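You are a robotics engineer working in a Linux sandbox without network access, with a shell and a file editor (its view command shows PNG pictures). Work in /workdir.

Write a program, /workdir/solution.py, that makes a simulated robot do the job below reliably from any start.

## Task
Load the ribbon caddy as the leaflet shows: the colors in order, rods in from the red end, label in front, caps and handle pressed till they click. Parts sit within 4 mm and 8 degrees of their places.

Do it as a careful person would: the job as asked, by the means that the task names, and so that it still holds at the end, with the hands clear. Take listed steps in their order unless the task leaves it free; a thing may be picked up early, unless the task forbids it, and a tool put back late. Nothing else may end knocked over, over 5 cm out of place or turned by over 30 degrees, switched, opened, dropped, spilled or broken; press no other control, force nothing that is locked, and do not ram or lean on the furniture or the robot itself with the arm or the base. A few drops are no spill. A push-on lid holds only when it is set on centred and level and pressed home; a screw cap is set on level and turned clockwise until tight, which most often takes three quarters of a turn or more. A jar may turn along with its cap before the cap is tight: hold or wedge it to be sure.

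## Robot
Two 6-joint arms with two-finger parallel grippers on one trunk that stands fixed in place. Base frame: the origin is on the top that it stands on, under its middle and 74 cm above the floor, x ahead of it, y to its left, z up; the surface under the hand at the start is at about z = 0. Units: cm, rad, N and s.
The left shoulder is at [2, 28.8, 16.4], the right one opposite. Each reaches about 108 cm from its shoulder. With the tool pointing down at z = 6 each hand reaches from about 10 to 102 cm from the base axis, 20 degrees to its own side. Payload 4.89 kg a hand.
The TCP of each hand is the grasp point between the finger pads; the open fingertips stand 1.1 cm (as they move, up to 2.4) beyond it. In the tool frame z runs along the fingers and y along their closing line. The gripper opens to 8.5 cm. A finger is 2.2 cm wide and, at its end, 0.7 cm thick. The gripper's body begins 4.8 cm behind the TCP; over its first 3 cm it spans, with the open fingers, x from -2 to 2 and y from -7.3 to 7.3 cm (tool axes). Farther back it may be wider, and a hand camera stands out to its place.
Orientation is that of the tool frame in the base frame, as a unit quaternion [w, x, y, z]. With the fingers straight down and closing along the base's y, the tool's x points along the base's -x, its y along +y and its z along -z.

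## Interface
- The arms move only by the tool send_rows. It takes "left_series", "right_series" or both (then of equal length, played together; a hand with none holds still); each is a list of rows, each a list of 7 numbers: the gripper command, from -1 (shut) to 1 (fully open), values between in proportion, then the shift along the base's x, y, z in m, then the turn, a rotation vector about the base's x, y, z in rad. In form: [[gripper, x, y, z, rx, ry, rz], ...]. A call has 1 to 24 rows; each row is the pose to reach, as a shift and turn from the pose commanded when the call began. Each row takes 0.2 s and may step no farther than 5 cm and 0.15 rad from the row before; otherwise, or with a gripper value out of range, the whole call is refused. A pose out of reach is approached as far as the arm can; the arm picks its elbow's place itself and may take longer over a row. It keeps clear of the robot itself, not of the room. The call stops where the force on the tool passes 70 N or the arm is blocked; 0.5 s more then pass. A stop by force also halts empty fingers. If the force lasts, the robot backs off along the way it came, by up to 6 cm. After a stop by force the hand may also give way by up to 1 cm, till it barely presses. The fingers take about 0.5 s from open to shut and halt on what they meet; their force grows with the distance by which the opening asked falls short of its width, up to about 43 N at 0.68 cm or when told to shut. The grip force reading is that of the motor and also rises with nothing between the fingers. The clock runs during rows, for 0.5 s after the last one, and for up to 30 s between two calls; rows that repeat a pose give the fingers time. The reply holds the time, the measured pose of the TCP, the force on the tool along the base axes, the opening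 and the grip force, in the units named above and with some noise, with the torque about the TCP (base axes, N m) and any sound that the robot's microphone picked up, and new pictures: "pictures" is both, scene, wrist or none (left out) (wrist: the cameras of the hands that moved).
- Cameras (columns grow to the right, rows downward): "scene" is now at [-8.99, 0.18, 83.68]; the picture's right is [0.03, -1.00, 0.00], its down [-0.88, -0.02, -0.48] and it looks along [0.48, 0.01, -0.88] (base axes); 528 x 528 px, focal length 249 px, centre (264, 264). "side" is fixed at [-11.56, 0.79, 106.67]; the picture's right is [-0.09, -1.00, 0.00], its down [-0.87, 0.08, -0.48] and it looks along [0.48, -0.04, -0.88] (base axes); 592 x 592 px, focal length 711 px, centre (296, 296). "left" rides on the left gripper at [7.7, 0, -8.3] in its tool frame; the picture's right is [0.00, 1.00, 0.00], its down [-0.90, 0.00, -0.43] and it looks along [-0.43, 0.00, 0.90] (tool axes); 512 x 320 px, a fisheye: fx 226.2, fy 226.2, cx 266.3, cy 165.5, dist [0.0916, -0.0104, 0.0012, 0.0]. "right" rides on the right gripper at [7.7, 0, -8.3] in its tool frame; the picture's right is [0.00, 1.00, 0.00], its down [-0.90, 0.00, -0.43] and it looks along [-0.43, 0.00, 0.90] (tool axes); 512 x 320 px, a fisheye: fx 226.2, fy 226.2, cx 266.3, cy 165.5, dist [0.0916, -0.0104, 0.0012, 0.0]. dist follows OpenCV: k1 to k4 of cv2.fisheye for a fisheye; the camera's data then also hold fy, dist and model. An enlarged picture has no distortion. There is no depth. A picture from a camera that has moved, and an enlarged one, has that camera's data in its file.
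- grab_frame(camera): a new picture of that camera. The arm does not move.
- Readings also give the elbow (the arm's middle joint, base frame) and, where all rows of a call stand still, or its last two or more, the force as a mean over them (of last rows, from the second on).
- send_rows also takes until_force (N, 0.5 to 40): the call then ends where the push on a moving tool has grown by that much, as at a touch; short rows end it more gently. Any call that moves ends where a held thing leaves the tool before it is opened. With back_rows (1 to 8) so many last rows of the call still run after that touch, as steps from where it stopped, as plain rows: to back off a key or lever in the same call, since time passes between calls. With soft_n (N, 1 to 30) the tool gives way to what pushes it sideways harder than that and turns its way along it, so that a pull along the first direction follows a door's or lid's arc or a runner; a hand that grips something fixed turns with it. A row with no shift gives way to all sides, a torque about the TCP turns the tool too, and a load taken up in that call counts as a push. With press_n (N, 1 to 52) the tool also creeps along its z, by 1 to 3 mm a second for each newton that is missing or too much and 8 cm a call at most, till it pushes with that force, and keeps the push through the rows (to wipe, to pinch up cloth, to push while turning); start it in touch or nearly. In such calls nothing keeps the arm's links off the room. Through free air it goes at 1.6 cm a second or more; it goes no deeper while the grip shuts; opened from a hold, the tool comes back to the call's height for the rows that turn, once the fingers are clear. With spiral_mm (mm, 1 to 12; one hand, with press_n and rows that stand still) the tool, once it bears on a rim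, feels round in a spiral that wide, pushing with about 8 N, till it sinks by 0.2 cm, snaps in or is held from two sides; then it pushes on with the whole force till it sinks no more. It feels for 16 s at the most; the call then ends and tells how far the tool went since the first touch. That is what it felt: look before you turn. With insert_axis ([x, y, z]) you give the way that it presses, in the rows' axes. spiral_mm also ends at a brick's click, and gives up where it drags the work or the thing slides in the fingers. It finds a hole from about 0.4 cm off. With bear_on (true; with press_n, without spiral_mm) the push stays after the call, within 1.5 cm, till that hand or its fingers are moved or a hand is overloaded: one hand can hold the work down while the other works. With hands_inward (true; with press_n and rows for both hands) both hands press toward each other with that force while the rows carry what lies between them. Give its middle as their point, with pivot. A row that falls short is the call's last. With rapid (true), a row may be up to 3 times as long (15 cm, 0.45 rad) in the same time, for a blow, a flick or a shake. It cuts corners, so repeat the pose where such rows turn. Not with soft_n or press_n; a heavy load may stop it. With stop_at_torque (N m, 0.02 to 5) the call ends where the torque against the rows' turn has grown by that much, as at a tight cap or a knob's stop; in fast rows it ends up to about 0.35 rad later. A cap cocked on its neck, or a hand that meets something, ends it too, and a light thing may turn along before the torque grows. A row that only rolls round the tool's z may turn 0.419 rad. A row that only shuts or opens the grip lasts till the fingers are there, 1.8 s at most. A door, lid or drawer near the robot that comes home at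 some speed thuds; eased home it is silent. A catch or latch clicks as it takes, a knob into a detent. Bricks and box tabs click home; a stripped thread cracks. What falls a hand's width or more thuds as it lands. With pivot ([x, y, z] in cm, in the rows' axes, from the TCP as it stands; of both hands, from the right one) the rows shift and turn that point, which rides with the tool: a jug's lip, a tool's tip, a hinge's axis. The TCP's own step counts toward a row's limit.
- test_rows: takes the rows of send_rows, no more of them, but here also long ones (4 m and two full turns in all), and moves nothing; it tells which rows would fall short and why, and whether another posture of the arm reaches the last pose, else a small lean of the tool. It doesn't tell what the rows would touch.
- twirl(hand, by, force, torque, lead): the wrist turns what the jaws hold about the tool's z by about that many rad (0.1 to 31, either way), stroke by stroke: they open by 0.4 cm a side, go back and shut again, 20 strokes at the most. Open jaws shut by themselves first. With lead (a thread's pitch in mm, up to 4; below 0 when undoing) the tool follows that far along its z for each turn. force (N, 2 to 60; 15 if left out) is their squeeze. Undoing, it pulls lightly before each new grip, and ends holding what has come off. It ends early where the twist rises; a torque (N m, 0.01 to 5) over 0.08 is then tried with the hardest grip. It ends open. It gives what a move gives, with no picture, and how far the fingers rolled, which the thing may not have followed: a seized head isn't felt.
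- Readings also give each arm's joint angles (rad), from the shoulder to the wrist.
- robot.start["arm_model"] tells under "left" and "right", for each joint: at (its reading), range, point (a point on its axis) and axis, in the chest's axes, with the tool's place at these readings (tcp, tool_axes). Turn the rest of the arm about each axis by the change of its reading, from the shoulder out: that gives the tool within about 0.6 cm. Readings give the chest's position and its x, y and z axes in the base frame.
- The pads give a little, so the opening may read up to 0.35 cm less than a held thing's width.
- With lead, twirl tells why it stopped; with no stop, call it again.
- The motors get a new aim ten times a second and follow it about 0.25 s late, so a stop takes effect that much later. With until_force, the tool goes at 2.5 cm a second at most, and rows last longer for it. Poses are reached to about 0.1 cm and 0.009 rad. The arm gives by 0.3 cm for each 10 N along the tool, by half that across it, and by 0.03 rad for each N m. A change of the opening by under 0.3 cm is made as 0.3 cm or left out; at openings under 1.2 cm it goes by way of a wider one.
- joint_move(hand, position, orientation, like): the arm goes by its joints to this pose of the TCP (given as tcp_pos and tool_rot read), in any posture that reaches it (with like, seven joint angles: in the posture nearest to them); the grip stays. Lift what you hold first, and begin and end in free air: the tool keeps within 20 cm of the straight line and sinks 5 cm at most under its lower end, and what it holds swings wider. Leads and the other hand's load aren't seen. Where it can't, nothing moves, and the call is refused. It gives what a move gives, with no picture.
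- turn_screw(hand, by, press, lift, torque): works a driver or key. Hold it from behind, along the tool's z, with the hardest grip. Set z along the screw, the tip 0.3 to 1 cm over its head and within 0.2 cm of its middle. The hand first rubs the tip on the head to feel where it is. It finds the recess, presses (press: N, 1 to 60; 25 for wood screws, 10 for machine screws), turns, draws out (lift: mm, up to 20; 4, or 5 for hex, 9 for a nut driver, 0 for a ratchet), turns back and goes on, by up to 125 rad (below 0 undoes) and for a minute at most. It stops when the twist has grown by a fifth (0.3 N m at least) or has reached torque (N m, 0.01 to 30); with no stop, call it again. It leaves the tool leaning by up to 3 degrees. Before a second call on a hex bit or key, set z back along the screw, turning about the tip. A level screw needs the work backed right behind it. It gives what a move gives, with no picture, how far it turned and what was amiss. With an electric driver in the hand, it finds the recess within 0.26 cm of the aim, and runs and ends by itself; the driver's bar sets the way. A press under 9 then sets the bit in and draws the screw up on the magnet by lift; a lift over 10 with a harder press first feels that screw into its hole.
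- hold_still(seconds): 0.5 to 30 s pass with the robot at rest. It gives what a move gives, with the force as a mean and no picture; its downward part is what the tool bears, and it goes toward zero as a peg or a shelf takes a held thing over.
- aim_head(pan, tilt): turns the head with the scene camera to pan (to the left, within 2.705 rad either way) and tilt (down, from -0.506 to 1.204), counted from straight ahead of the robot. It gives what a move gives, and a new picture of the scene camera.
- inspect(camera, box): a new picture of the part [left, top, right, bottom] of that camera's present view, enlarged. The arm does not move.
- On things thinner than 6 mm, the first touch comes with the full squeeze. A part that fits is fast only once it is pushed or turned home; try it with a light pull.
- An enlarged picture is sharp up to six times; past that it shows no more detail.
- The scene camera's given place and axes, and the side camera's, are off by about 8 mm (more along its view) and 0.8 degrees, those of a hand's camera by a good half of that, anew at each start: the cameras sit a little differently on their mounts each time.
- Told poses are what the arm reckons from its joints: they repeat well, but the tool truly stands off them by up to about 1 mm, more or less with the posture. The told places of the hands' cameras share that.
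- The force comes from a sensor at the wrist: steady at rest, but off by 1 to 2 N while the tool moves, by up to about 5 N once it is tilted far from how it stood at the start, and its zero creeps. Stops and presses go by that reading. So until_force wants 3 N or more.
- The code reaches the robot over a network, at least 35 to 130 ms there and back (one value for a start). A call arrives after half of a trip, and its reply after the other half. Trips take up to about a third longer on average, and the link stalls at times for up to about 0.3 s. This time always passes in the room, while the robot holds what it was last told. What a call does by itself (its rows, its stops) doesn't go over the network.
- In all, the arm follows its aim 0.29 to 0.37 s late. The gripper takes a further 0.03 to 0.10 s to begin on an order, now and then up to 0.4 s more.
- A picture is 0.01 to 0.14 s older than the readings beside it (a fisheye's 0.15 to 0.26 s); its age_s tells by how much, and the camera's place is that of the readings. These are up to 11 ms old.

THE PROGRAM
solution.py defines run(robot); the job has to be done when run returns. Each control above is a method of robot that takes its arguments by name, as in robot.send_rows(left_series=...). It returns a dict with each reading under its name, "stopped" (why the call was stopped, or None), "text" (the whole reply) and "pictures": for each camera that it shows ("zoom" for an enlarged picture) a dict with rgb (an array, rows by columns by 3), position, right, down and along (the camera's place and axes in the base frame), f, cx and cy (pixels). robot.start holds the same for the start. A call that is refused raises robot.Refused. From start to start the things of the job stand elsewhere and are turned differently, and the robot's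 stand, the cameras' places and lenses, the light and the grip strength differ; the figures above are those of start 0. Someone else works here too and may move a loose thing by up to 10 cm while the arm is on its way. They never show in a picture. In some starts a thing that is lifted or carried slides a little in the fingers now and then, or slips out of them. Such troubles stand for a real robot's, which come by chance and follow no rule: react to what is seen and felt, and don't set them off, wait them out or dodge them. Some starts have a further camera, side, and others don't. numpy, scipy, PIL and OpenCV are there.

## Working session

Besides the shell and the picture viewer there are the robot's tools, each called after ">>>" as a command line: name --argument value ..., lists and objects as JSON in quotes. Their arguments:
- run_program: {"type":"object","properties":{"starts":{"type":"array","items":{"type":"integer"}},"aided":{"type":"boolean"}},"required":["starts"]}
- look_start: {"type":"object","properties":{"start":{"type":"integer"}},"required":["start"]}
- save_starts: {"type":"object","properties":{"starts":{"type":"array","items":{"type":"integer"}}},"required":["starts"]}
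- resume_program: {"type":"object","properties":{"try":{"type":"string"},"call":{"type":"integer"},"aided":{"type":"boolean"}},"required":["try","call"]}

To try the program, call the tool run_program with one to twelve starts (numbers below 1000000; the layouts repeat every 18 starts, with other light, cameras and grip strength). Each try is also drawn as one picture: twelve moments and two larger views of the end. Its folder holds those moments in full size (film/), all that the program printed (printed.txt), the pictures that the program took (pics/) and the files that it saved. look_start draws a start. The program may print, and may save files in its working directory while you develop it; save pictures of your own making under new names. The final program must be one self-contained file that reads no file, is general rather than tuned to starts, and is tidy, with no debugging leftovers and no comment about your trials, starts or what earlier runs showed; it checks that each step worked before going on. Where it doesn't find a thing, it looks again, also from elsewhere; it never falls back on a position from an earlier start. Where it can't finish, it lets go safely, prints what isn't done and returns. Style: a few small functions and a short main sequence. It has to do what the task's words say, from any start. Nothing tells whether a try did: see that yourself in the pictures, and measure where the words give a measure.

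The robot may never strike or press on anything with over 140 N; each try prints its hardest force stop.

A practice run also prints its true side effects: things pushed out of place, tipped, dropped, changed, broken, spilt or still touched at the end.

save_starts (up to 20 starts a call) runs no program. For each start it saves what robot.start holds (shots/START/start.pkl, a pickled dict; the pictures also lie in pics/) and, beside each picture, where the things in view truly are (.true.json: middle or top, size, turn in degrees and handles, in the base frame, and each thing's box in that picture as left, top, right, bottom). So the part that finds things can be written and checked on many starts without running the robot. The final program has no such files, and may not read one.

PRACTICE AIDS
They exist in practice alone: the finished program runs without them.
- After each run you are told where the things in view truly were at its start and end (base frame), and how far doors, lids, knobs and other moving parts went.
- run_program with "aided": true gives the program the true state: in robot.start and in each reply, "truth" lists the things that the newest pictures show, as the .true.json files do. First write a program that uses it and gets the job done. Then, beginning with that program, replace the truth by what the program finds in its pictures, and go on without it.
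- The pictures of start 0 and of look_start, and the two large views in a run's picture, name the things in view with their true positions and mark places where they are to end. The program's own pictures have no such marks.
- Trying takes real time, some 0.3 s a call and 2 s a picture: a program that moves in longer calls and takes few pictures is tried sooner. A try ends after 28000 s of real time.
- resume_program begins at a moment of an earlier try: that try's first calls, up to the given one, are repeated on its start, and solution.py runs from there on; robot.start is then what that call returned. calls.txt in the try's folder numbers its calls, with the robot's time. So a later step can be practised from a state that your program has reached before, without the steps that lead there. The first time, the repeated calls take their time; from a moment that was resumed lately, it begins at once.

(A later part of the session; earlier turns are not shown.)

```bash
cd /workdir && cat src/e_parts.py src/f_bench.py src/g_taking.py
```

```text
# ---------------------------------------------------------------- telling the parts apart

# Rests are the families of poses in which a kind is sought, in a plane at the height top. From each of a family's
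# best matches, its variants are fitted as freely as spread allows. Bare is the shape of a part in the hand.
Kind = namedtuple("Kind", "shape bare identify variants rests top span spread matches long", defaults=(6, False))

# Each ribbon's colour as a share of the white of its reel's hub.
RIBBONS = {"black": (0.38, 0.39, 0.43), "yellow": (1.0, 0.92, 0.44), "green": (0.49, 0.75, 0.55),
           "blue": (0.47, 0.69, 1.0), "purple": (0.65, 0.52, 0.88), "brown": (0.62, 0.5, 0.45),
           "orange": (1.02, 0.67, 0.46), "red": (0.89, 0.4, 0.49), "pink": (1.05, 0.78, 0.92),
           "white": (1.05, 1.07, 1.12)}


def is_pale(colour):
    return colour[2] / colour[0] > 0.8


def is_wood(colour):
    return (colour[..., 1] > 0.66 * colour[..., 0]) & (colour[..., 2] < 0.8 * colour[..., 0])


def name_reel(view, pose):
    face = math.copysign(0.9, apply(inv(pose), view.pose[:3, 3])[2])
    band, hub, bore = (view.colour(apply(pose, ring(radius, face))) for radius in (1.75, 1.03, 0.4))
    misses = {colour: norm(np.log(band / hub / shares)) for colour, shares in RIBBONS.items()}
    colour = min(misses, key=misses.get)
    return misses[colour] < 0.25 and is_pale(hub) and bore[2] < 0.8 * hub[2] and f"{colour} reel"


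def shows_hole(view, face):
    core, rim = (view.colour(apply(face, ring(radius, 0))) for radius in (0.2, 0.7))
    return core[2] < 0.8 * rim[2] or fit(HOLE, [view], face, [0.1, 0.1, 0.001, 0.001, 0.001, 0.001]).quality > 0.5


def name_cap(view, pose):
    level, facing = placed(SAME, pose[:3, 3]), unit(apply(inv(pose), view.pose[:3, 3]))[2]
    top, ground = view.colour(apply(level, ring(0.6, 0.7))), view.colour(apply(level, ring(2, -0.5)))
    right_height = is_wood(ground) if pose[2, 3] < MAT_TOP + 0.5 else is_pale(ground)
    right_way = abs(facing) < 0.3 or shows_hole(view, pose @ shift(np.sign(facing) * 0.8 * Z)) == (facing < 0)
    return is_pale(top) and top[2] > 1.25 * ground[2] and right_height and right_way and "cap"


def name_rod(view, pose):
    head, shaft = view.colour(apply(pose, ring(0.3, 0))), view.colour(apply(pose, np.linspace(2 * Z, 20 * Z)))
    return head[1] < 0.64 * head[0] and is_wood(shaft) and "rod"


def name_handle(view, pose):
    top = pointing(pose[:3, 1], np.cross(Z, pose[:3, 1]), pose[:3, 3] + 0.55 * Z)
    strips = [np.linspace([x, 0, 0], [x, 0, end]) for x in (-0.42, 0.42) for end in (-8, 8)]
    return pose[2, 3] > 0.48 and all(is_wood(view.colour(apply(top, strip))) for strip in strips) and "handle"


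def name_label(view, pose):
    def across(y, z):
        return view.colour(apply(pose, np.linspace([-0.5, y, z], [0.5, y, z])))

    ends = [across(3.15 * side, -0.8) / across(4.6 * side, -2) for side in (-1, 1)]
    woody = [end[0] > 1.1 and end[2] < 0.91 * end[0] for end in ends if np.isfinite(end[0])]
    return is_pale(view.colour(apply(pose, CARD_TOP))) and any(woody) and all(woody) and "label"


def shows_card(view, pose):
    top = view.colour(apply(pose, CARD_TOP))
    return is_pale(top) and top[2] > 0.7


def spun(pose, period, pitch):
    return [turn(Z, degrees) @ pose for degrees in np.arange(0, period, pitch)]


def lying(*poses):
    """These poses, given for the bare table, there and on the mat."""
    return [shift(height * Z) @ pose for pose in poses for height in (MAT_TOP, 0)]


def nudged(pose, _eye):
    return [pose @ shift(nudge * X) for nudge in (0, -0.5, 0.5)]


def flipped(pose, _eye):
    return [pose, pose @ turn(X, 180)]


def propped(pose, eye):
    """Poses that look much alike from the eye, with the far end lifted more and more."""
    return [pointing(pose[:3, 2], eye - pose[:3, 3], pose[:3, 3]) @ turn(Y, degrees) for degrees in range(0, 36, 7)]


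REELS = Kind(REEL, REEL, name_reel, nudged, [lying(shift(0.9 * Z)) + spun(shift(1.5 * Z) @ turn(X, 14), 360, 45)],
             top=2.5, span=14, spread=[0.5, 0.5, 0.4, 0.15, 0.15, 0.001])
CAPS = Kind(CAP, CAP, name_cap, flipped,
            [[rest] for rest in lying(shift(0.8 * Z))] + [spun(rest, 180, 15) for rest in lying(shift(Z) @ ALONG_ROW)],
            top=2.2, span=10, spread=[0.5, 0.5, 0.05, 0.01, 0.01, 0.1], matches=4)
RODS = Kind(ROD, ROD, name_rod, propped,
            [spun(rest @ ALONG_ROW @ shift(-10 * Z), 360, 3)
             for rest in (shift(2.4 * Z), *lying(shift(0.72 * Z) @ turn(X, -1.6)))],
            top=2.4, span=30, spread=[0.5, 0.5, 0.5, 0.06, 0.06, 0.03], matches=3, long=True)
HANDLES = Kind(HANDLE, HANDLE, name_handle, nudged,
               [spun(rest, 180, 3) for rest in lying(shift(0.7 * Z), shift(0.8 * Z) @ turn(Y, 90))],
               top=2.2, span=28, spread=[0.3, 0.5, 0.3, 0.01, 0.003, 0.02], matches=2, long=True)
LABELS = Kind(STANDING_LABEL, LABEL_CORNERS, name_label, nudged, [spun(shift(2.8 * Z), 180, 6)],
              top=3.5, span=14, spread=[0.5, 0.5, 0.1, 0.01, 0.02, 0.05])


class Part:
    """A part of the kit. Its pose is None while it is held or lost; place is where to look for it first."""

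    def __init__(self, name, kind):
        self.name, self.kind, self.pose, self.place, self.seated = name, kind, None, None, False
        self.tries, self.failed_grips, self.upside_down = 0, [], False


def sightings(views, kind, centre, radius, matches):
    """The names and poses of the parts of a kind that lie within radius of a point, the clearest first."""
    view, eye, origin = views[0], views[0].pose[:3, 3], shift([*centre[:2], 0])
    scale = np.clip(1.5 * norm(eye - centre) / view.focal, 0.04, 0.1)
    roughs = [rough for rests in kind.rests for rough in scan(
        kind.shape, view, [origin @ rest for rest in rests], radius, scale, matches, origin @ shift(kind.top * Z))]
    fits = [fit(kind.shape, views, start, kind.spread, axes=SAME)
            for rough in roughs if rough.quality > 0.35 for start in kind.variants(rough.pose, eye)]
    seen = []
    for pose, quality in sorted(fits, key=lambda one: -one.quality):
        ray = eye + np.linspace(0.7, 1.3)[:, None] * (apply(pose, kind.shape.middle) - eye)
        if quality > 0.45 and all(gap(moved(kind.shape.solids, other), ray) > 0.6 for _, other in seen):
            name = kind.identify(view, pose)
            seen += [(name, pose)] if name else []
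    return seen


# ---------------------------------------------------------------- the workplace

class Bench:
    """The robot and what it knows of the things before it."""

    def __init__(self, robot):
        self.robot, self.readings = robot, dict(robot.start)
        self.left, self.right = self.hands = Hand(self, "left", 1), Hand(self, "right", -1)
        self.head = Camera(self, "scene")
        self.caddy, self.fixtures, self.clicks = None, [], 0
        self.reels = [Part(f"{colour} reel", REELS) for colour in BACK_ROW + FRONT_ROW]
        self.rods, self.caps = [Part("rod", RODS) for _ in range(2)], [Part("cap", CAPS) for _ in range(2)]
        self.handle, self.label = Part("handle", HANDLES), Part("label", LABELS)
        self.parts = [*self.reels, *self.rods, *self.caps, self.handle, self.label]

    def call(self, control, **arguments):
        try:
            reply = getattr(self.robot, control)(**arguments)
        except self.robot.Refused as refusal:
            raise Trouble(f"{control} was refused: {refusal}") from refusal
        self.readings.update(reply)
        self.clicks += "snap" in (reply.get("heard") or "")
        return reply

    def other(self, hand):
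        return self.left if hand is self.right else self.right

    def holder(self, part):
        return next((hand for hand in self.hands if hand.load is part), None)

    def scenery(self):
        """The solids of the caddy, of what sits in it and of the things behind it."""
        seated = [solid for part in self.parts if part.seated for solid in moved(part.kind.shape.solids, part.pose)]
        return moved(CADDY.solids + self.fixtures, self.caddy) + seated

    def obstacles(self, hand, ignore=None):
        solids = [MAST, *self.other(hand).solids(), *self.scenery()]
        for part in self.parts:
            if part.pose is not None and not part.seated and part is not ignore:
                solids += moved(part.kind.shape.solids, part.pose)
        return solids

    def gaps(self, hand, poses, ignore=None):
        """The gap between the hand and the things around it at each of these poses."""
        bulk, solids = hand.bulk(max(hand.width, hand.reading("opening"))), self.obstacles(hand, ignore)
        floor = np.where(bulk[:, 2] < -4, MAT_TOP, -1)
        return (min(gap(solids, points), (points[:, 2] - floor).min()) for points in (apply(p, bulk) for p in poses))

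    def room(self, hand, pose):
        return min(self.gaps(hand, [pose]))

    def route(self, hand, goal, *onward):
        """The lowest way through free air to a goal from which the onward poses are in reach, or None.

        Near its ends a way may be as tight as they are; elsewhere it keeps 2 cm off everything.
        """
        here = hand.pose
        if any(hand.arm.cramped(pose) for pose in steps([goal, goal, *onward], 4)):
            return None
        ends = [(end[:2, 3], self.room(hand, end) - 0.1) for end in (here, goal)]
        for turns in ([], [here, goal], [here, DOWN, goal]):
            stops = [here, *(placed(axes, hand.hub) for axes in turns), goal]
            for height in (7, 12, 17, 23, 30):
                route = [raised(stop, height) for stop in stops] + [goal]
                poses = steps([here, *route], 2)
                needs = (min(2, *(room + 0.2 * norm(pose[:2, 3] - spot) for spot, room in ends)) for pose in poses)
                if (all(room > need for room, need in zip(self.gaps(hand, poses), needs))
                        and hand.reaches([*route, *onward], self.obstacles(hand))):
                    return route
        return None

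    def travel(self, hand, *goals, margin=0.1, onward=0 * Z):
        """Takes the hand to the first of these goals that is free and from which it can shift onward."""
        for goal in goals:
            route = self.room(hand, goal) > margin and self.route(hand, goal, shift(onward) @ goal)
            if route:
                hand.move(*route)
                return goal
        raise NoWay(f"the {hand.name} hand finds no free way")

    def park(self, hand):
        self.travel(hand, *(self.caddy @ placed(DOWN, [x, y * hand.side, 24]) for x, y in ((8, 35), (12, 30))))

    def regard(self, hand, point, distance, span, blockers):
        """Moves a hand's camera over a point and takes a view of it."""
        poses = [hand.viewpoint(point, attitude(-yaw * hand.side, lean), distance)
                 for yaw in (0, 45, -45, 90, -90) for lean in (0, -20, 20)]
        self.travel(hand, *poses, margin=2)
        return hand.look(point, span, blockers)


def upright(pose):
    return pointing(Z, pose[:3, 0], [*pose[:2, 3], 0])


def sight_caddy(view, guess, radius):
    """The caddy's pose as one view shows it."""
    turns = range(-30, 31, 3) if radius > 10 else (-2, 0, 2)
    poses = [guess @ shift(z * Z) @ turn(Z, degrees) for degrees in turns for z in (-1.2, -0.6, 0, 0.6, 1.2)]
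    rough = scan(CADDY, view, poses, radius, 0.2, plane=guess @ shift(5 * Z))[0].pose
    return best(fit(CADDY, [view], rough @ shift(nudge), [1, 1, 1, 0.02, 0.02, 0.02], (10, 6, 4, 3, 2))
                for nudge in (0 * X, 0.6 * X, -0.6 * X, 0.7 * Z, -0.7 * Z))


def find_caddy(bench):
    """Finds the caddy roughly with the head's camera, and the leaflet and the wall behind it."""
    for middle, span in (([33, 0, 3], 70), ([33, 20, 3], 70), ([33, -20, 3], 70)):
        seen = sight_caddy(bench.head.look(middle, span), shift([*middle[:2], 0]), 25)
        if seen.quality > 0.5:
            break
    else:
        raise Trouble("the caddy is not in sight")
    guess = seen.pose @ shift(14.7 * X) @ turn(Y, 30)
    view = bench.head.look(apply(guess, 12 * Z), 75)
    rough = scan(LEAFLET, view, [guess], 15, 0.25, plane=guess @ shift(15 * Z) @ turn(Y, -90))[0].pose
    leaflet = fit(LEAFLET, [view], rough, [1, 1, 0.5, 0.01, 0.02, 0.03], (10, 6, 4, 3)).pose
    bench.caddy = upright(seen.pose)
    bench.fixtures = WALLS + moved(LEAFLET.solids, inv(seen.pose) @ leaflet)


def solve_mount(views, caddy):
    """The correction to a camera's pose and the caddy's pose that suit these views of it."""
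    traces = []
    for view in views:
        seen = sight_caddy(view, caddy, 6)
        if seen.quality > 0.62:
            caddy = upright(seen.pose)
            traces.append((view, *view.trace(CADDY, inv(view.pose) @ seen.pose)[:2]))
    spread = np.array([0.5, 0.5, 0.5, 0.01, 0.01, 0.01, 3, 3, 0.05, 0.001, 0.001, 0.1])

    def relative(x, view):
        return inv(view.pose @ twist(x[:6])) @ caddy @ twist(x[6:])

    def cost(x):
        misses = [view.project(apply(relative(x * spread, view), points)) - pixels for view, points, pixels in traces]
        return np.concatenate([x, *(0.15 * miss.ravel() for miss in misses)])

    rough = least_squares(cost, np.zeros(12)).x * spread
    fine, quality = refine(CADDY, views, lambda x, view: relative(rough + x, view), 0.3 * spread, (4, 3, 2))
    return twist((rough + fine)[:6]), Fit(caddy @ twist((rough + fine)[6:]), quality)


def calibrate(bench, hand):
    """Views the caddy from several sides; finds the hand camera's correction and white, and the caddy's pose."""
    middle, views = apply(bench.caddy, 4 * Z), []
    for distance in (30, 27, 33):
        for yaw, lean, aside in ((0, -10, 10), (0, -10, -10), (0, 10, 0), (90, 25, 0), (-90, 0, 0)):
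            with contextlib.suppress(NoWay):
                axes = attitude(-yaw * hand.side, lean)
                bench.travel(hand, hand.viewpoint(middle + aside * hand.side * Y, axes, distance))
                views.append(hand.look(middle, 30))
        correction, seen = solve_mount(views, bench.caddy)
        if seen.quality > 0.55:
            hand.correction, hand.caddy, bench.caddy = correction, seen.pose, seen.pose
            wall = apply(seen.pose @ shift([0, WALL_OUT - 0.5, WALL_TOP]), np.linspace(-6.5 * X, 6.5 * X))
            hand.white = np.nanmedian([view.colour(apply(view.pose @ inv(view.pose @ correction), wall))
                                       for view in views], axis=0)
            return
    raise Trouble(f"the {hand.name} camera does not see the caddy well")


def refit_caddy(view, guess):
    """The caddy's pose near a guess, given that it can only slide and turn on the mat."""
    return fit(CADDY, [view], guess, [0.5, 0.5, 0.001, 0.0001, 0.0001, 0.03], (10, 6, 4, 3, 2))


def caddy_moved(hand):
    seen = refit_caddy(hand.look(apply(hand.caddy, 4 * Z), 30), hand.caddy)
    return seen.quality < 0.3 or apart(seen.pose, hand.caddy) > 0.25


def relocate(bench, hand):
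    """Finds the caddy again, since it slides when it is pushed."""
    for radius in (4, 12, 20):
        view = bench.regard(hand, apply(bench.caddy, 4 * Z), 26 + radius / 2, 26 + radius, [])
        seen = refit_caddy(view, hand.caddy)
        if seen.quality < 0.6:
            rough = upright(inv(hand.caddy) @ sight_caddy(view, hand.caddy, radius).pose)
            seen = best([seen, refit_caddy(view, hand.caddy @ rough)])
        if seen.quality > 0.5:
            break
    else:
        raise Trouble("the caddy is not clear")
    motion = seen.pose @ inv(hand.caddy)
    bench.fixtures = moved(bench.fixtures, inv(motion @ bench.caddy) @ bench.caddy)
    for owner in (bench, *bench.hands):
        owner.caddy = motion @ owner.caddy
    for part in bench.parts:
        if part.seated:
            part.pose = motion @ part.pose


# ---------------------------------------------------------------- finding and taking parts

# A makeshift grip serves only to lay a part down in a better way.
Grip = namedtuple("Grip", "pose width opening makeshift", defaults=(False,))
STANDOFF = 7

# Places around the caddy that cover the mat, and those that cover the table beyond it.
NEAR_TILES = [(9, 18), (9, 35), (-11, 35), (-11, 18), (9, -18), (9, -35), (-11, -35), (-11, -18), (-12, 0), (10, 0)]
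FAR_TILES = [(24, 32), (24, -32), (9, 50), (-8, 50), (9, -50), (-8, -50), (-26, 18), (-26, -18)]


def nearer_hand(bench, point):
    return bench.left if apply(inv(bench.caddy), point)[1] > 3 else bench.right


def note(bench, seen):
    """Enters one view's sightings: each is a known part seen again, a missing one or one that was moved."""
    loose = [part for part in bench.parts if not part.seated and not bench.holder(part)]
    for name, pose in seen:
        alike = [part for part in loose if part.name == name]
        if alike:
            part = min(alike, key=lambda part: 2 if part.pose is None else apart(part.pose, pose))
            part.pose, part.place = pose, apply(pose, part.kind.shape.middle)
            loose.remove(part)


def survey(bench, point, kinds):
    """Looks down at the table around a point and notes the parts of these kinds. Long ones take two views."""
    hand = nearer_hand(bench, point)
    views = [bench.regard(hand, point, 32, 34, bench.scenery())]
    if kinds[0].long:
        bench.travel(hand, *(shift([x, y, 0]) @ hand.pose for x in (10, -10) for y in (-4, 4)), margin=2)
        views.append(hand.look(point, 34, bench.scenery()))
    for kind in kinds:
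        note(bench, sightings(views, kind, point, 12, kind.matches))


def search(bench, part):
    """Looks for a part until it is found, beginning where it is likeliest."""
    part.pose, tiles = None, [apply(bench.caddy, [x, y, 2]) for x, y in NEAR_TILES + FAR_TILES]
    if part.place is not None:
        tiles = [np.array([*part.place[:2], 2]), *sorted(tiles, key=lambda tile: norm(tile - part.place))]
    for tile in tiles:
        with contextlib.suppress(NoWay):
            survey(bench, tile, [part.kind])
        if part.pose is not None:
            return
    raise Trouble(f"the {part.name} is nowhere to be seen")


def examine(bench, hand, part):
    """Takes a close look at a part; tells whether it still lies where it was last seen."""
    middle = apply(part.pose, part.kind.shape.middle)
    view = hand.look(middle, part.kind.span, bench.scenery())
    if part.kind.long:  # It is measured from farther off, where both its ends show.
        seen = [(part.kind.identify(view, part.pose), part.pose)]
    else:
        seen = sightings([view], part.kind, middle, 1.7, 1)
    part.pose, part.place = next((pose for name, pose in seen if name == part.name), None), middle
    return part.pose is not None


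def approach(bench, hands, part, grips):
    """Brings one of these hands before a part, open, for the best of the grips that is free and in reach."""
    choices = []
    for hand in hands:
        for grip in grips(hand, part.pose):
            before, hand.width = grip.pose @ shift(-STANDOFF * Z), grip.opening
            room = min(bench.gaps(hand, steps([before, grip.pose], 2), part))
            failed = any(norm(grip.pose - pose) < 0.6 for pose in part.failed_grips)
            drawbacks = failed, room < 0.1, hand is not hands[0], grip.makeshift, room < 0.4, room < 0.8
            choices += [(drawbacks, hand, grip, before)] if room > -0.3 else []
    for _, hand, grip, before in sorted(choices, key=lambda choice: choice[0]):
        hand.width = grip.opening
        route = bench.route(hand, before, grip.pose, raised(grip.pose, 12), placed(grip.pose, hand.hub))
        if route:
            hand.move(*route)
            return hand, grip
    part.pose = None
    raise NoWay(f"there is no free way to grip the {part.name}")


def take(bench, part, grips, hand=None):
    """Finds a part, grips it in one of the given ways and lifts it; gives the hand that holds it."""
    if bench.holder(part):
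        return bench.holder(part)
    for _ in range(3):
        if part.pose is None or part.kind.long:
            search(bench, part)
        nearer = nearer_hand(bench, part.pose[:3, 3])
        taker, _ = approach(bench, [hand] if hand else [nearer, bench.other(nearer)], part, grips)
        if examine(bench, taker, part):
            break
    else:
        raise Trouble(f"the {part.name} is not clear from close by")
    _, grip = approach(bench, [taker], part, grips)
    probe = fingertip(grip.width) - fingertip(grip.opening) + 0.1
    try:
        short = taker.push(grip.pose @ shift(probe * Z), 5)
        if short > 0.6:
            raise Trouble(f"the {taker.name} hand met something on its way to the {part.name}")
        taker.back_off(probe + np.clip(short, 0, 0.15))
        taker.grasp(part, part.pose, grip.width)
    except Trouble:
        part.pose = None
        part.failed_grips.append(grip.pose)
        taker.back_off(STANDOFF)
        raise
    taker.lift(5)
    return taker


def set_down(bench, hand, elsewhere=False):
    """Puts what a hand holds back where it lay, or elsewhere on the mat, in the attitude in which it lay."""
    middle = apply(hand.picked_at @ hand.grip, hand.load.kind.shape.middle)
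    spots = [apply(bench.caddy, [x, y * hand.side, 0]) for y in (24, 19, 28) for x in (9, 4, -2, -8)]
    poses = [shift((spot - middle) * (1, 1, 0)) @ hand.picked_at for spot in [middle, *spots][elsewhere:]]
    starts = (shift(3 * Z) @ pose for pose in poses if bench.room(hand, pose) > 1.2 * elsewhere)
    hand.push(shift(-4 * Z) @ bench.travel(hand, *starts, onward=-3 * Z))
    hand.release(min(hand.held_width + 1.2, FULL_OPENING))
    hand.lift(6)


def lay_down(bench, hand, axes):
    """Puts what a hand holds on a free spot of the mat, with the tool's axes turned like these."""
    hand.picked_at = shift((MAT_TOP + 1) * Z) @ axes @ shift(-hand.grip[:3, 3])
    set_down(bench, hand, elsewhere=True)


@contextlib.contextmanager
def or_put_back(bench, hand):
    """Where the enclosed steps go wrong, sets down what the hand holds, so that it is gripped anew."""
    try:
        yield
    except Trouble:
        if hand.fingers(0) > hand.held_width / 2:
            set_down(bench, hand)
        raise


def pass_on(bench, giver, grip):
    """Lets the other hand take a held part with this grip; gives that hand."""
    taker = bench.other(giver)
    taker.width = grip.opening
    bench.travel(taker, grip.pose @ shift(-5 * Z), onward=5 * grip.pose[:3, 2])
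    try:
        if taker.push(grip.pose, 6) > 0.4:
            raise Trouble(f"the {taker.name} hand met something on its way to the {giver.load.name}")
        taker.grasp(giver.load, giver.pose @ giver.grip, grip.width)
    except Trouble:
        taker.back_off(5)
        raise
    giver.load = None
    giver.fingers(giver.held_width + 1.8)
    giver.back_off(7)
    return taker


def check_load(hand, roll=0.03):
    """Looks at what a hand holds and corrects where it sits between the fingers."""
    shape, guess = hand.load.kind.bare, hand.pose @ hand.grip
    view = hand.look(guess[:3, 3], hand.load.kind.span * 0.7)
    plane = pointing(view.pose[:3, 3] - guess[:3, 3], hand.pose[:3, 0], guess[:3, 3])
    pivot = placed(hand.pose, guess[:3, 3])
    poses = [shift(depth * plane[:3, 2]) @ pivot @ turn(Y, degrees) @ inv(pivot) @ guess
             for depth in (-0.8, -0.4, 0, 0.4, 0.8) for degrees in range(-24, 25, 6)]
    starts = [guess, scan(shape, view, poses, 1.5, 0.05, plane=plane)[0].pose]
    slid = best(fit(shape, [view], start, [0.4, 0.1, 0.4, roll, 0.1, 0.03], axes=hand.pose) for start in starts)
    stayed = best(fit(shape, [view], shift(nudge * hand.pose[:3, 1]) @ guess, [0.1, 0.1, 0.1, roll, 0.02, 0.02],
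                      (4, 3, 2), hand.pose) for nudge in (0, -0.1, 0.1))
    seen = slid if slid.quality > stayed.quality + 0.1 else stayed
    if seen.quality < 0.3:
        raise Trouble(f"the {hand.load.name} is not clear in the {hand.name} hand")
    hand.grip = inv(hand.pose) @ seen.pose


def around(pitch, rings):
    """Offsets in a plane that cover it evenly, the smallest first."""
    marks = range(-rings, rings + 1)
    spots = [pitch * np.array([a + b / 2, b * 0.866, 0]) for a in marks for b in marks if abs(a + b) <= rings]
    return sorted(spots, key=lambda spot: (round(norm(spot), 2), math.atan2(spot[1], spot[0])))


def feel_in(hand, goals, way, slack, force, retreat):
    """Pushes toward each goal in turn, until the hand gets within slack of one. Way is in the tool's axes."""
    for goal in goals:
        left = way @ (inv(hand.pose) @ goal)[:3, 3]
        hand.move(hand.pose @ shift(-retreat * way), goal @ shift(-(left + retreat) * way))
        if hand.push(goal @ shift(slack * way), force) < 2 * slack:
            return
    raise Trouble(f"the {hand.load.name} does not go in")


def press(bench, ways, limit):
    """Presses with each hand of ways along its way, up to a click or this force, and eases off again."""
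    def step(distance):
        series = [hand.series([shift(distance * way) @ hand.pose] * 2) for hand, way in ways.items()]
        bench.call("send_rows", **dict(pair for one in series for pair in one.items()))
        return np.mean([-way @ hand.reading("wrist_force") for hand, way in ways.items()])

    clicks, rest = bench.clicks, step(0)
    for _ in range(18):
        force = step(0.12) - rest
        if bench.clicks > clicks or force > limit:
            break
    step(-0.025 * force)


def check_seat(hand, part, shape, seat, confirm=None):
    """Looks whether a part that was let go sits in its place. One that doesn't counts as lost."""
    for _ in range(3):
        view = hand.look(seat[:3, 3], part.kind.span, moved(CADDY.solids, hand.caddy))
        for nudge in around(0.2, 2):
            pose, quality = fit(shape, [view], shift(nudge) @ seat, [0.15, 0.15, 0.15, 0.04, 0.04, 0.001], (4, 3, 2))
            if apart(pose, seat) < 0.8 and (confirm(view, pose) if confirm else quality > 0.45):
                part.pose, part.seated = seat, True
                return
        hand.back_off(3)
    part.pose, part.place = None, seat[:3, 3]
    raise Trouble(f"the {part.name} is not seen in its place")
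```

```bash
cd /workdir && cat src/h_reels.py src/i_rods.py src/j_caps.py src/z_main.py
```

```text
# ---------------------------------------------------------------- reels

def rim_grips(hand, pose):
    """The ways to take a lying reel by its rim, the handiest first."""
    way_in = -pose[:3, 2] * np.sign(pose[2, 2])
    choices = [(yaw, lean) for yaw in range(-135, 136, 15) for lean in (0, 15, 30, 45)]
    for yaw, lean in sorted(choices, key=lambda choice: abs(choice[0] - 75) + 12 * choice[1]):
        site = pointing(way_in, attitude(-yaw * hand.side, 0)[:3, 0], pose[:3, 3])
        yield Grip(pinch(site, lean, 5, 0.6), 5, 6.6)


def hand_over(bench, giver):
    """Passes a reel that is held by its rim to the other hand, which takes it by its faces."""
    def site():
        return pointing(giver.grip[:3, 2] * np.sign(giver.grip[2, 2]), X, giver.grip[:3, 3])

    lean = math.degrees(rotvec(site())[1])
    meetings = [bench.caddy @ shift([x, y * giver.side, z + lean / 7]) @ attitude(-90 * giver.side, 45 - lean / 2)
                for y in (22, 17) for x in (2, 6) for z in (12, 15, 18)]
    poses = [meeting @ inv(site()) for meeting in meetings]
    try:
        bench.travel(giver, *poses, margin=2, onward=-7 * poses[0][:3, 2])
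    except NoWay:
        set_down(bench, giver, elsewhere=True)
        raise
    check_load(giver)
    meeting = giver.pose @ site()
    faces = pointing(meeting[:3, 0], -giver.side * meeting[:3, 1], meeting[:3, 3])
    return pass_on(bench, giver, Grip(pinch(faces, 0, 1.8, -1.0), 1.8, 3.6))


def seat_reel(bench, reel):
    index = bench.reels.index(reel)
    seat = shift([ROW_X if index < 5 else -ROW_X, (index % 5 - 2) * POCKET_PITCH, ROD_Z])
    hand = take(bench, reel, rim_grips)
    if hand.held_width > 3:
        hand = hand_over(bench, hand)

    def goal(aside=0):
        return hand.caddy @ shift(aside * Y) @ seat @ DOWN @ shift(-hand.grip[:3, 3] * (1, 0, 1))

    bench.travel(hand, shift(6 * Z) @ goal())
    if caddy_moved(hand):
        relocate(bench, hand)
        bench.travel(hand, shift(6 * Z) @ goal())
    check_load(hand)
    hand.move(shift(6 * Z) @ goal(), shift(2.5 * Z) @ goal())
    try:
        feel_in(hand, [shift(0.25 * Z) @ goal(aside) for aside in (0, 0.15, -0.15, 0.3, -0.3, 0)], Z, 0.65, 4, 0.4)
        hand.release(2.5)
    finally:
        hand.lift(6)
    check_seat(hand, reel, REEL, hand.caddy @ seat @ ALONG_ROW)


# ---------------------------------------------------------------- rods

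def rod_grips(hand, pose):
    """The ways to take a rod: by its head, so that the camera looks along it, or else by its shaft."""
    depth = np.clip(pose[2, 3] - MAT_TOP - 0.15, 0.85, 1.4)
    rolls = (0, -10, 10, -20, 20, -26, 26) if depth > 1.2 else (0, -10, 10)
    for roll in rolls if abs(pose[2, 2]) < 0.14 else ():
        site = pointing(-Z, -pose[:3, 2], apply(pose, -0.85 * Z)) @ turn(X, roll)
        yield Grip(pinch(site, 25 - abs(roll) / 7, 2, depth - abs(roll) / 60), 2, 2.9)
    for roll, station, end in itertools.product((0, -15, 15), (5, 8, 11, 14, 3), (-1, 1)):
        across = unit(np.cross(Z, pose[:3, 2]))
        site = pointing(np.cross(across, pose[:3, 2]), end * pose[:3, 2], apply(pose, station * Z))
        yield Grip(pinch(site @ turn(X, roll), 0, 0.8, 0.6), 0.8, 1.8, True)


def take_rod(bench, hand, rod):
    """Takes a rod by its head. One that can't be had so first goes to a free spot."""
    for _ in range(3):
        take(bench, rod, rod_grips, hand)
        if hand.held_width > 1:
            hand.grip = pointing(hand.grip[:3, 2], -Y, hand.grip[:3, 3])
            return
        lay_down(bench, hand, attitude(-90 * np.sign(hand.grip[0, 2]), 0))
    raise Trouble("a rod does not lie right")


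def on_row(caddy, row, y):
    """Poses on a row's axis with their z along it, rolled more and more away from the robot."""
    origin = caddy @ shift([ROW_X * (1 - 2 * row), y, ROD_Z])
    return [origin @ ALONG_ROW @ turn(Z, roll) for roll in (0, 12, 24, 36)]


def brace(bench, hand, row, y, opening):
    """Sets the fingers' ends against one end of the caddy, to take a push that comes from the other end."""
    touch = inv(ALONG_ROW) @ attitude(-90 * hand.side, 45) @ shift([1.1, 0, -fingertip(opening)])
    hand.width, inward = opening, -2.5 * hand.side * hand.caddy[:3, 1]
    starts = [spot @ touch for spot in on_row(hand.caddy, row, (y + 2.5) * hand.side)]
    hand.push(shift(inward) @ bench.travel(hand, *starts, onward=1.4 * inward), 3)


def sight_rod(hand):
    """Looks along the held rod and corrects where it sits in the hand; gives the caddy's pose in the same view."""
    rod = hand.pose @ hand.grip
    view = hand.look(apply(rod, 6 * Z), 12)
    caddy = fit(CADDY, [view], hand.caddy, [0.2, 0.001, 0.2, 0.0001, 0.0001, 0.0001]).pose
    head = locate(ROD_HEAD, view, rod, 1, depth=0.2)
    view.blockers = []
    tip = locate(ROD_END, view, head.pose @ shift(ROD_TIP * Z), 3)
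    if min(head.quality, tip.quality) < 0.4:
        raise Trouble("the rod is not clear in the hand")
    seen = pointing((tip.pose - head.pose)[:3, 3], -hand.pose[:3, 1], head.pose[:3, 3])
    hand.grip = inv(hand.pose) @ seen
    return caddy


def sight_tip(hand, hole):
    """Looks in through the white wall's hole; gives how far off its axis the rod's even end face stands."""
    view = hand.look(hole[:3, 3], 3)
    hole = locate(HOLE, view, hole, 1).pose
    spots = np.insert(np.stack(np.meshgrid(*[np.arange(-0.45, 0.46, 0.015)] * 2), -1), 2, 0, axis=2)
    pixels = view.pixels(apply(hole @ shift(-1.5 * Z), spots)).astype(np.float32)
    patch = cv2.remap(view.smooth, pixels[..., 0], pixels[..., 1], cv2.INTER_LINEAR)
    mean, square = (cv2.blur(patch ** power, (9, 9)) for power in (1, 2))
    evenness = is_wood(mean ** 2 / view.white) * (norm(spots, axis=2) < 0.42) / ((square - mean ** 2).sum(2) + 3) ** 2
    return hole[:3, :3] @ np.average(spots.reshape(-1, 3), 0, evenness.ravel() + 1e-12)


def thread(hand, watcher, seat, far_hole):
    """Passes the held rod through the red wall, the reels and the white wall, steering by the other camera."""
    to_tool, way, pivot = inv(hand.grip), hand.grip[:3, 2], seat @ shift((HEAD_HALF + 0.5) * Z)

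    def steered(rod, aside):
        """The rod's pose, turned about the red hole so that its tip moves aside."""
        return pivot @ twist([0, 0, 0, *np.cross(Z, aside) / 18]) @ inv(pivot) @ rod

    feel_in(hand, [seat @ shift(aside - 20 * Z) @ to_tool for aside in around(0.25, 2)], way, 0.4, 4, 0.7)
    feel_in(hand, [steered(seat, aside) @ shift(-3 * Z) @ to_tool for aside in around(0.4, 1)], way, 0.3, 6, 0.7)
    for look in range(20):
        offset = sight_tip(watcher, far_hole) @ seat[:3, :3]
        if norm(offset) > 0.12 and look % 4 < 3:
            hand.move(steered(hand.pose @ hand.grip, -offset) @ to_tool)
            continue
        before = hand.pose
        if hand.push(before @ shift(2.9 * way), 6) < 0.7:
            return
        hand.move(before)
    raise Trouble("the rod does not go through the white wall")


def seat_rod(bench, rod):
    hand, helper, row = bench.right, bench.left, sum(other.seated for other in bench.rods)
    relocate(bench, hand)
    take_rod(bench, hand, rod)
    starts = [spot @ inv(hand.grip) for spot in on_row(shift(-1.2 * Z) @ hand.caddy, row, ROD_HOME - 23)]
    bench.travel(hand, *starts, onward=23 * hand.caddy[:3, 1])
    brace(bench, helper, row, WALL_OUT + 0.05, 3)
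    with or_put_back(bench, hand):
        caddy = sight_rod(hand)
        seat = pointing(caddy[:3, 1], (hand.pose @ hand.grip)[:3, 0], on_row(caddy, row, ROD_HOME)[0][:3, 3])
        try:
            thread(hand, helper, seat, on_row(helper.caddy, row, WALL_OUT)[0])
        except Trouble:
            hand.move(seat @ shift(-23 * Z) @ inv(hand.grip), stride=1)
            raise
        finally:
            helper.back_off(5)
    hand.release(2.9)
    hand.back_off(5)
    check_seat(hand, rod, ROD_HEAD, seat)


# ---------------------------------------------------------------- caps

def cap_grips(hand, pose):
    """The ways to take a cap: aslant, so that a quarter turn of the hand lays it level, or else to tip or move it."""
    yaws = sorted(range(-135, 136, 15), key=lambda yaw: abs(yaw - 30))
    sites = [placed(attitude(-yaw * hand.side, 0), pose[:3, 3]) for yaw in yaws]
    if pose[2, 2] > 0.7:
        yield from (Grip(pinch(site, -50, 2, 0.5), 2, 3.2) for site in sites)
        choices = itertools.product((40, 0), sites)
    elif pose[2, 2] < -0.7:
        choices = itertools.product((40, -50, 0), sites)
    else:
        along_it = pointing(-Z, pose[:3, 2], pose[:3, 3])
        turns = ((40, 0), (-50, 180), (0, 0), (0, 180), (40, 180), (-50, 0), (0, 90), (0, -90))
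        choices = [(lean, along_it @ turn(Z, yaw)) for lean, yaw in turns]
    for lean, site in choices:
        inside = np.array([0.14 * np.sign(lean), 0, fingertip(2) - (0.02 if lean else 0.55)])
        width = 1.6 if abs(site[:3, 1] @ pose[:3, 2]) > 0.7 else 2
        yield Grip(site @ turn(Y, -lean) @ shift(-inside), width, width + 1.1, True)


def take_cap(bench, hand, cap):
    """Takes a cap aslant as it stands on its mouth. One that can't be had so is first tipped or moved."""
    for _ in range(5):
        take(bench, cap, cap_grips, hand)
        lean = round(angle(hand.picked_at[:3, 0], Z) - 90, -1)
        if lean == -50 and (hand.picked_at @ hand.grip)[2, 2] > 0.7:
            return
        leans = [other for other in (lean - 90, lean, lean + 90) if abs(other) <= 50]
        choices = [attitude(yaw, other) for yaw in (-90, 90, 0) for other in leans]
        lay_down(bench, hand, max(choices, key=lambda axes: (axes @ hand.grip)[:3, 2] @ (Z + Y / 2) - axes[1, 2] / 10))
    raise Trouble("a cap does not stand right")


def sight_cap(hand):
    """Looks at the held cap end on and corrects how high it sits between the fingers."""
    cap = hand.pose @ hand.grip
    view = hand.look(cap[:3, 3], 7)
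    seen = best(fit(CAP, [view], cap @ shift(offset * Y), [0.03, 0.1, 0.05, 0.01, 0.001, 0.001], (4, 3, 2))
                for offset in np.arange(-0.72, 0.73, 0.06))
    if seen.quality < 0.33:
        raise Trouble("the cap is not clear in the hand")
    hand.grip = inv(hand.pose) @ seen.pose


def slip_on(bench, hand, row):
    """Puts the held cap on a rod's end; gives the pose of that end."""
    hand.grip = pointing(hand.grip[:3, 2], Y, hand.grip[:3, 3])
    stubs = on_row(shift(-0.07 * Z) @ hand.caddy, row, ROD_HOME + ROD_TIP)
    aloft = shift([0, -2.7, 2.5]) @ inv(hand.grip)
    stub = bench.travel(hand, *(stub @ aloft for stub in stubs), onward=(0, -2, -2.7)) @ inv(aloft)
    stub = locate(ROD_STUB, hand.look(stub[:3, 3], 4), stub, 0.25).pose
    hand.move(stub @ shift(2 * Z) @ inv(hand.grip))
    with or_put_back(bench, hand):
        try:
            sight_cap(hand)
            goals = [stub @ shift(aside) @ inv(hand.grip) for aside in around(0.2, 2)]
            feel_in(hand, goals[:13], -hand.grip[:3, 2], 0.2, 4, 0.6)
        except Trouble:
            hand.move(stub @ shift(2.5 * Z) @ inv(hand.grip))
            raise
    return stub


def seat_cap(bench, cap):
    hand, helper, row = bench.left, bench.right, sum(other.seated for other in bench.caps)
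    relocate(bench, hand)
    take_cap(bench, hand, cap)
    brace(bench, helper, row, WALL_OUT + 1.65, 0)
    try:
        clicks, stub = bench.clicks, slip_on(bench, hand, row)
        ways = {hand: -stub[:3, 2], helper: stub[:3, 2]}
        press(bench, ways, 26)
        hand.release(3)
        hand.back_off(4)
        if bench.clicks == clicks:
            check_seat(hand, cap, CAP, stub)
            brace(bench, hand, row, WALL_OUT + 1.9, 0)
            press(bench, ways, 40)
            hand.back_off(4)
        cap.pose, cap.seated = stub, True
    finally:
        helper.back_off(4)
    if bench.clicks == clicks:
        print("Not done: a cap is on, but it did not click.")


# ---------------------------------------------------------------- the job

def take_stock(bench):
    """Finds the caddy, sets up both hands' cameras on it and looks the mat over."""
    find_caddy(bench)
    for hand in bench.hands:
        bench.park(hand)
    for hand in bench.hands:
        calibrate(bench, hand)
        for x, y in NEAR_TILES:
            tile = apply(bench.caddy, [x, y, 2])
            if nearer_hand(bench, tile) is hand:
                survey(bench, tile, [REELS, CAPS, LABELS] if y else [RODS, HANDLES])
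        bench.park(hand)
    bench.rods.sort(key=lambda rod: 0 if rod.pose is None else -rod.pose[0, 3])
    for rod in bench.rods:
        if rod.pose is not None:
            bench.fixtures += moved(ROD_STANDS, inv(bench.caddy) @ pointing(rod.pose[:3, 2], Z, rod.pose[:3, 3]))


def seat_one(bench, step, parts):
    """Seats one of these like parts: one that is held, else the one that has been tried least."""
    waiting = [part for part in parts if not part.seated]
    if waiting:
        part = min(waiting, key=lambda part: (not bench.holder(part), part.tries))
        part.tries += 1
        step(bench, part)


def recover(bench):
    """After a mishap: notes what has left the fingers, takes the hands clear and finds the caddy again."""
    for hand in bench.hands:
        if hand.load and hand.fingers(0) < hand.held_width / 2:
            hand.load.place, hand.load = (hand.pose @ hand.grip)[:3, 3], None
            hand.fingers(3)
    if bench.right.caddy is not None:
        for hand in bench.hands:
            with contextlib.suppress(Trouble):
                bench.park(hand)
        with contextlib.suppress(Trouble):
            relocate(bench, bench.right)
            bench.park(bench.right)


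def persist(bench, step, *arguments):
    """Does a step, and begins it anew where it goes wrong."""
    for _ in range(6):
        try:
            return step(bench, *arguments)
        except Trouble as trouble:
            print(f"Trying again: {trouble}.")
            recover(bench)
    raise Trouble("a step failed six times")


def withdraw(bench):
    """Sets down whatever is still held, if need be right where the hand is, and takes the hands clear."""
    for hand in bench.hands:
        with contextlib.suppress(Trouble):
            if hand.load:
                set_down(bench, hand)
        with contextlib.suppress(Trouble):
            if hand.load:
                hand.push(placed(hand.pose, [*hand.pose[:2, 3], 0]))
                hand.release(hand.held_width + 1.2)
                hand.lift(6)
            bench.park(hand)


def run(robot):
    bench = Bench(robot)
    try:
        persist(bench, take_stock)
        for reel in bench.reels:
            persist(bench, seat_one, seat_reel, [reel])
        for step, parts in ((seat_rod, bench.rods), (seat_cap, bench.caps),
                            (seat_handle, [bench.handle]), (seat_label, [bench.label])):
            for _ in parts:
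                persist(bench, seat_one, step, parts)
    except Trouble as trouble:
        print(f"Stopped: {trouble}. Not done: {', '.join(part.name for part in bench.parts if not part.seated)}.")
    if bench.caddy is not None:
        withdraw(bench)
```

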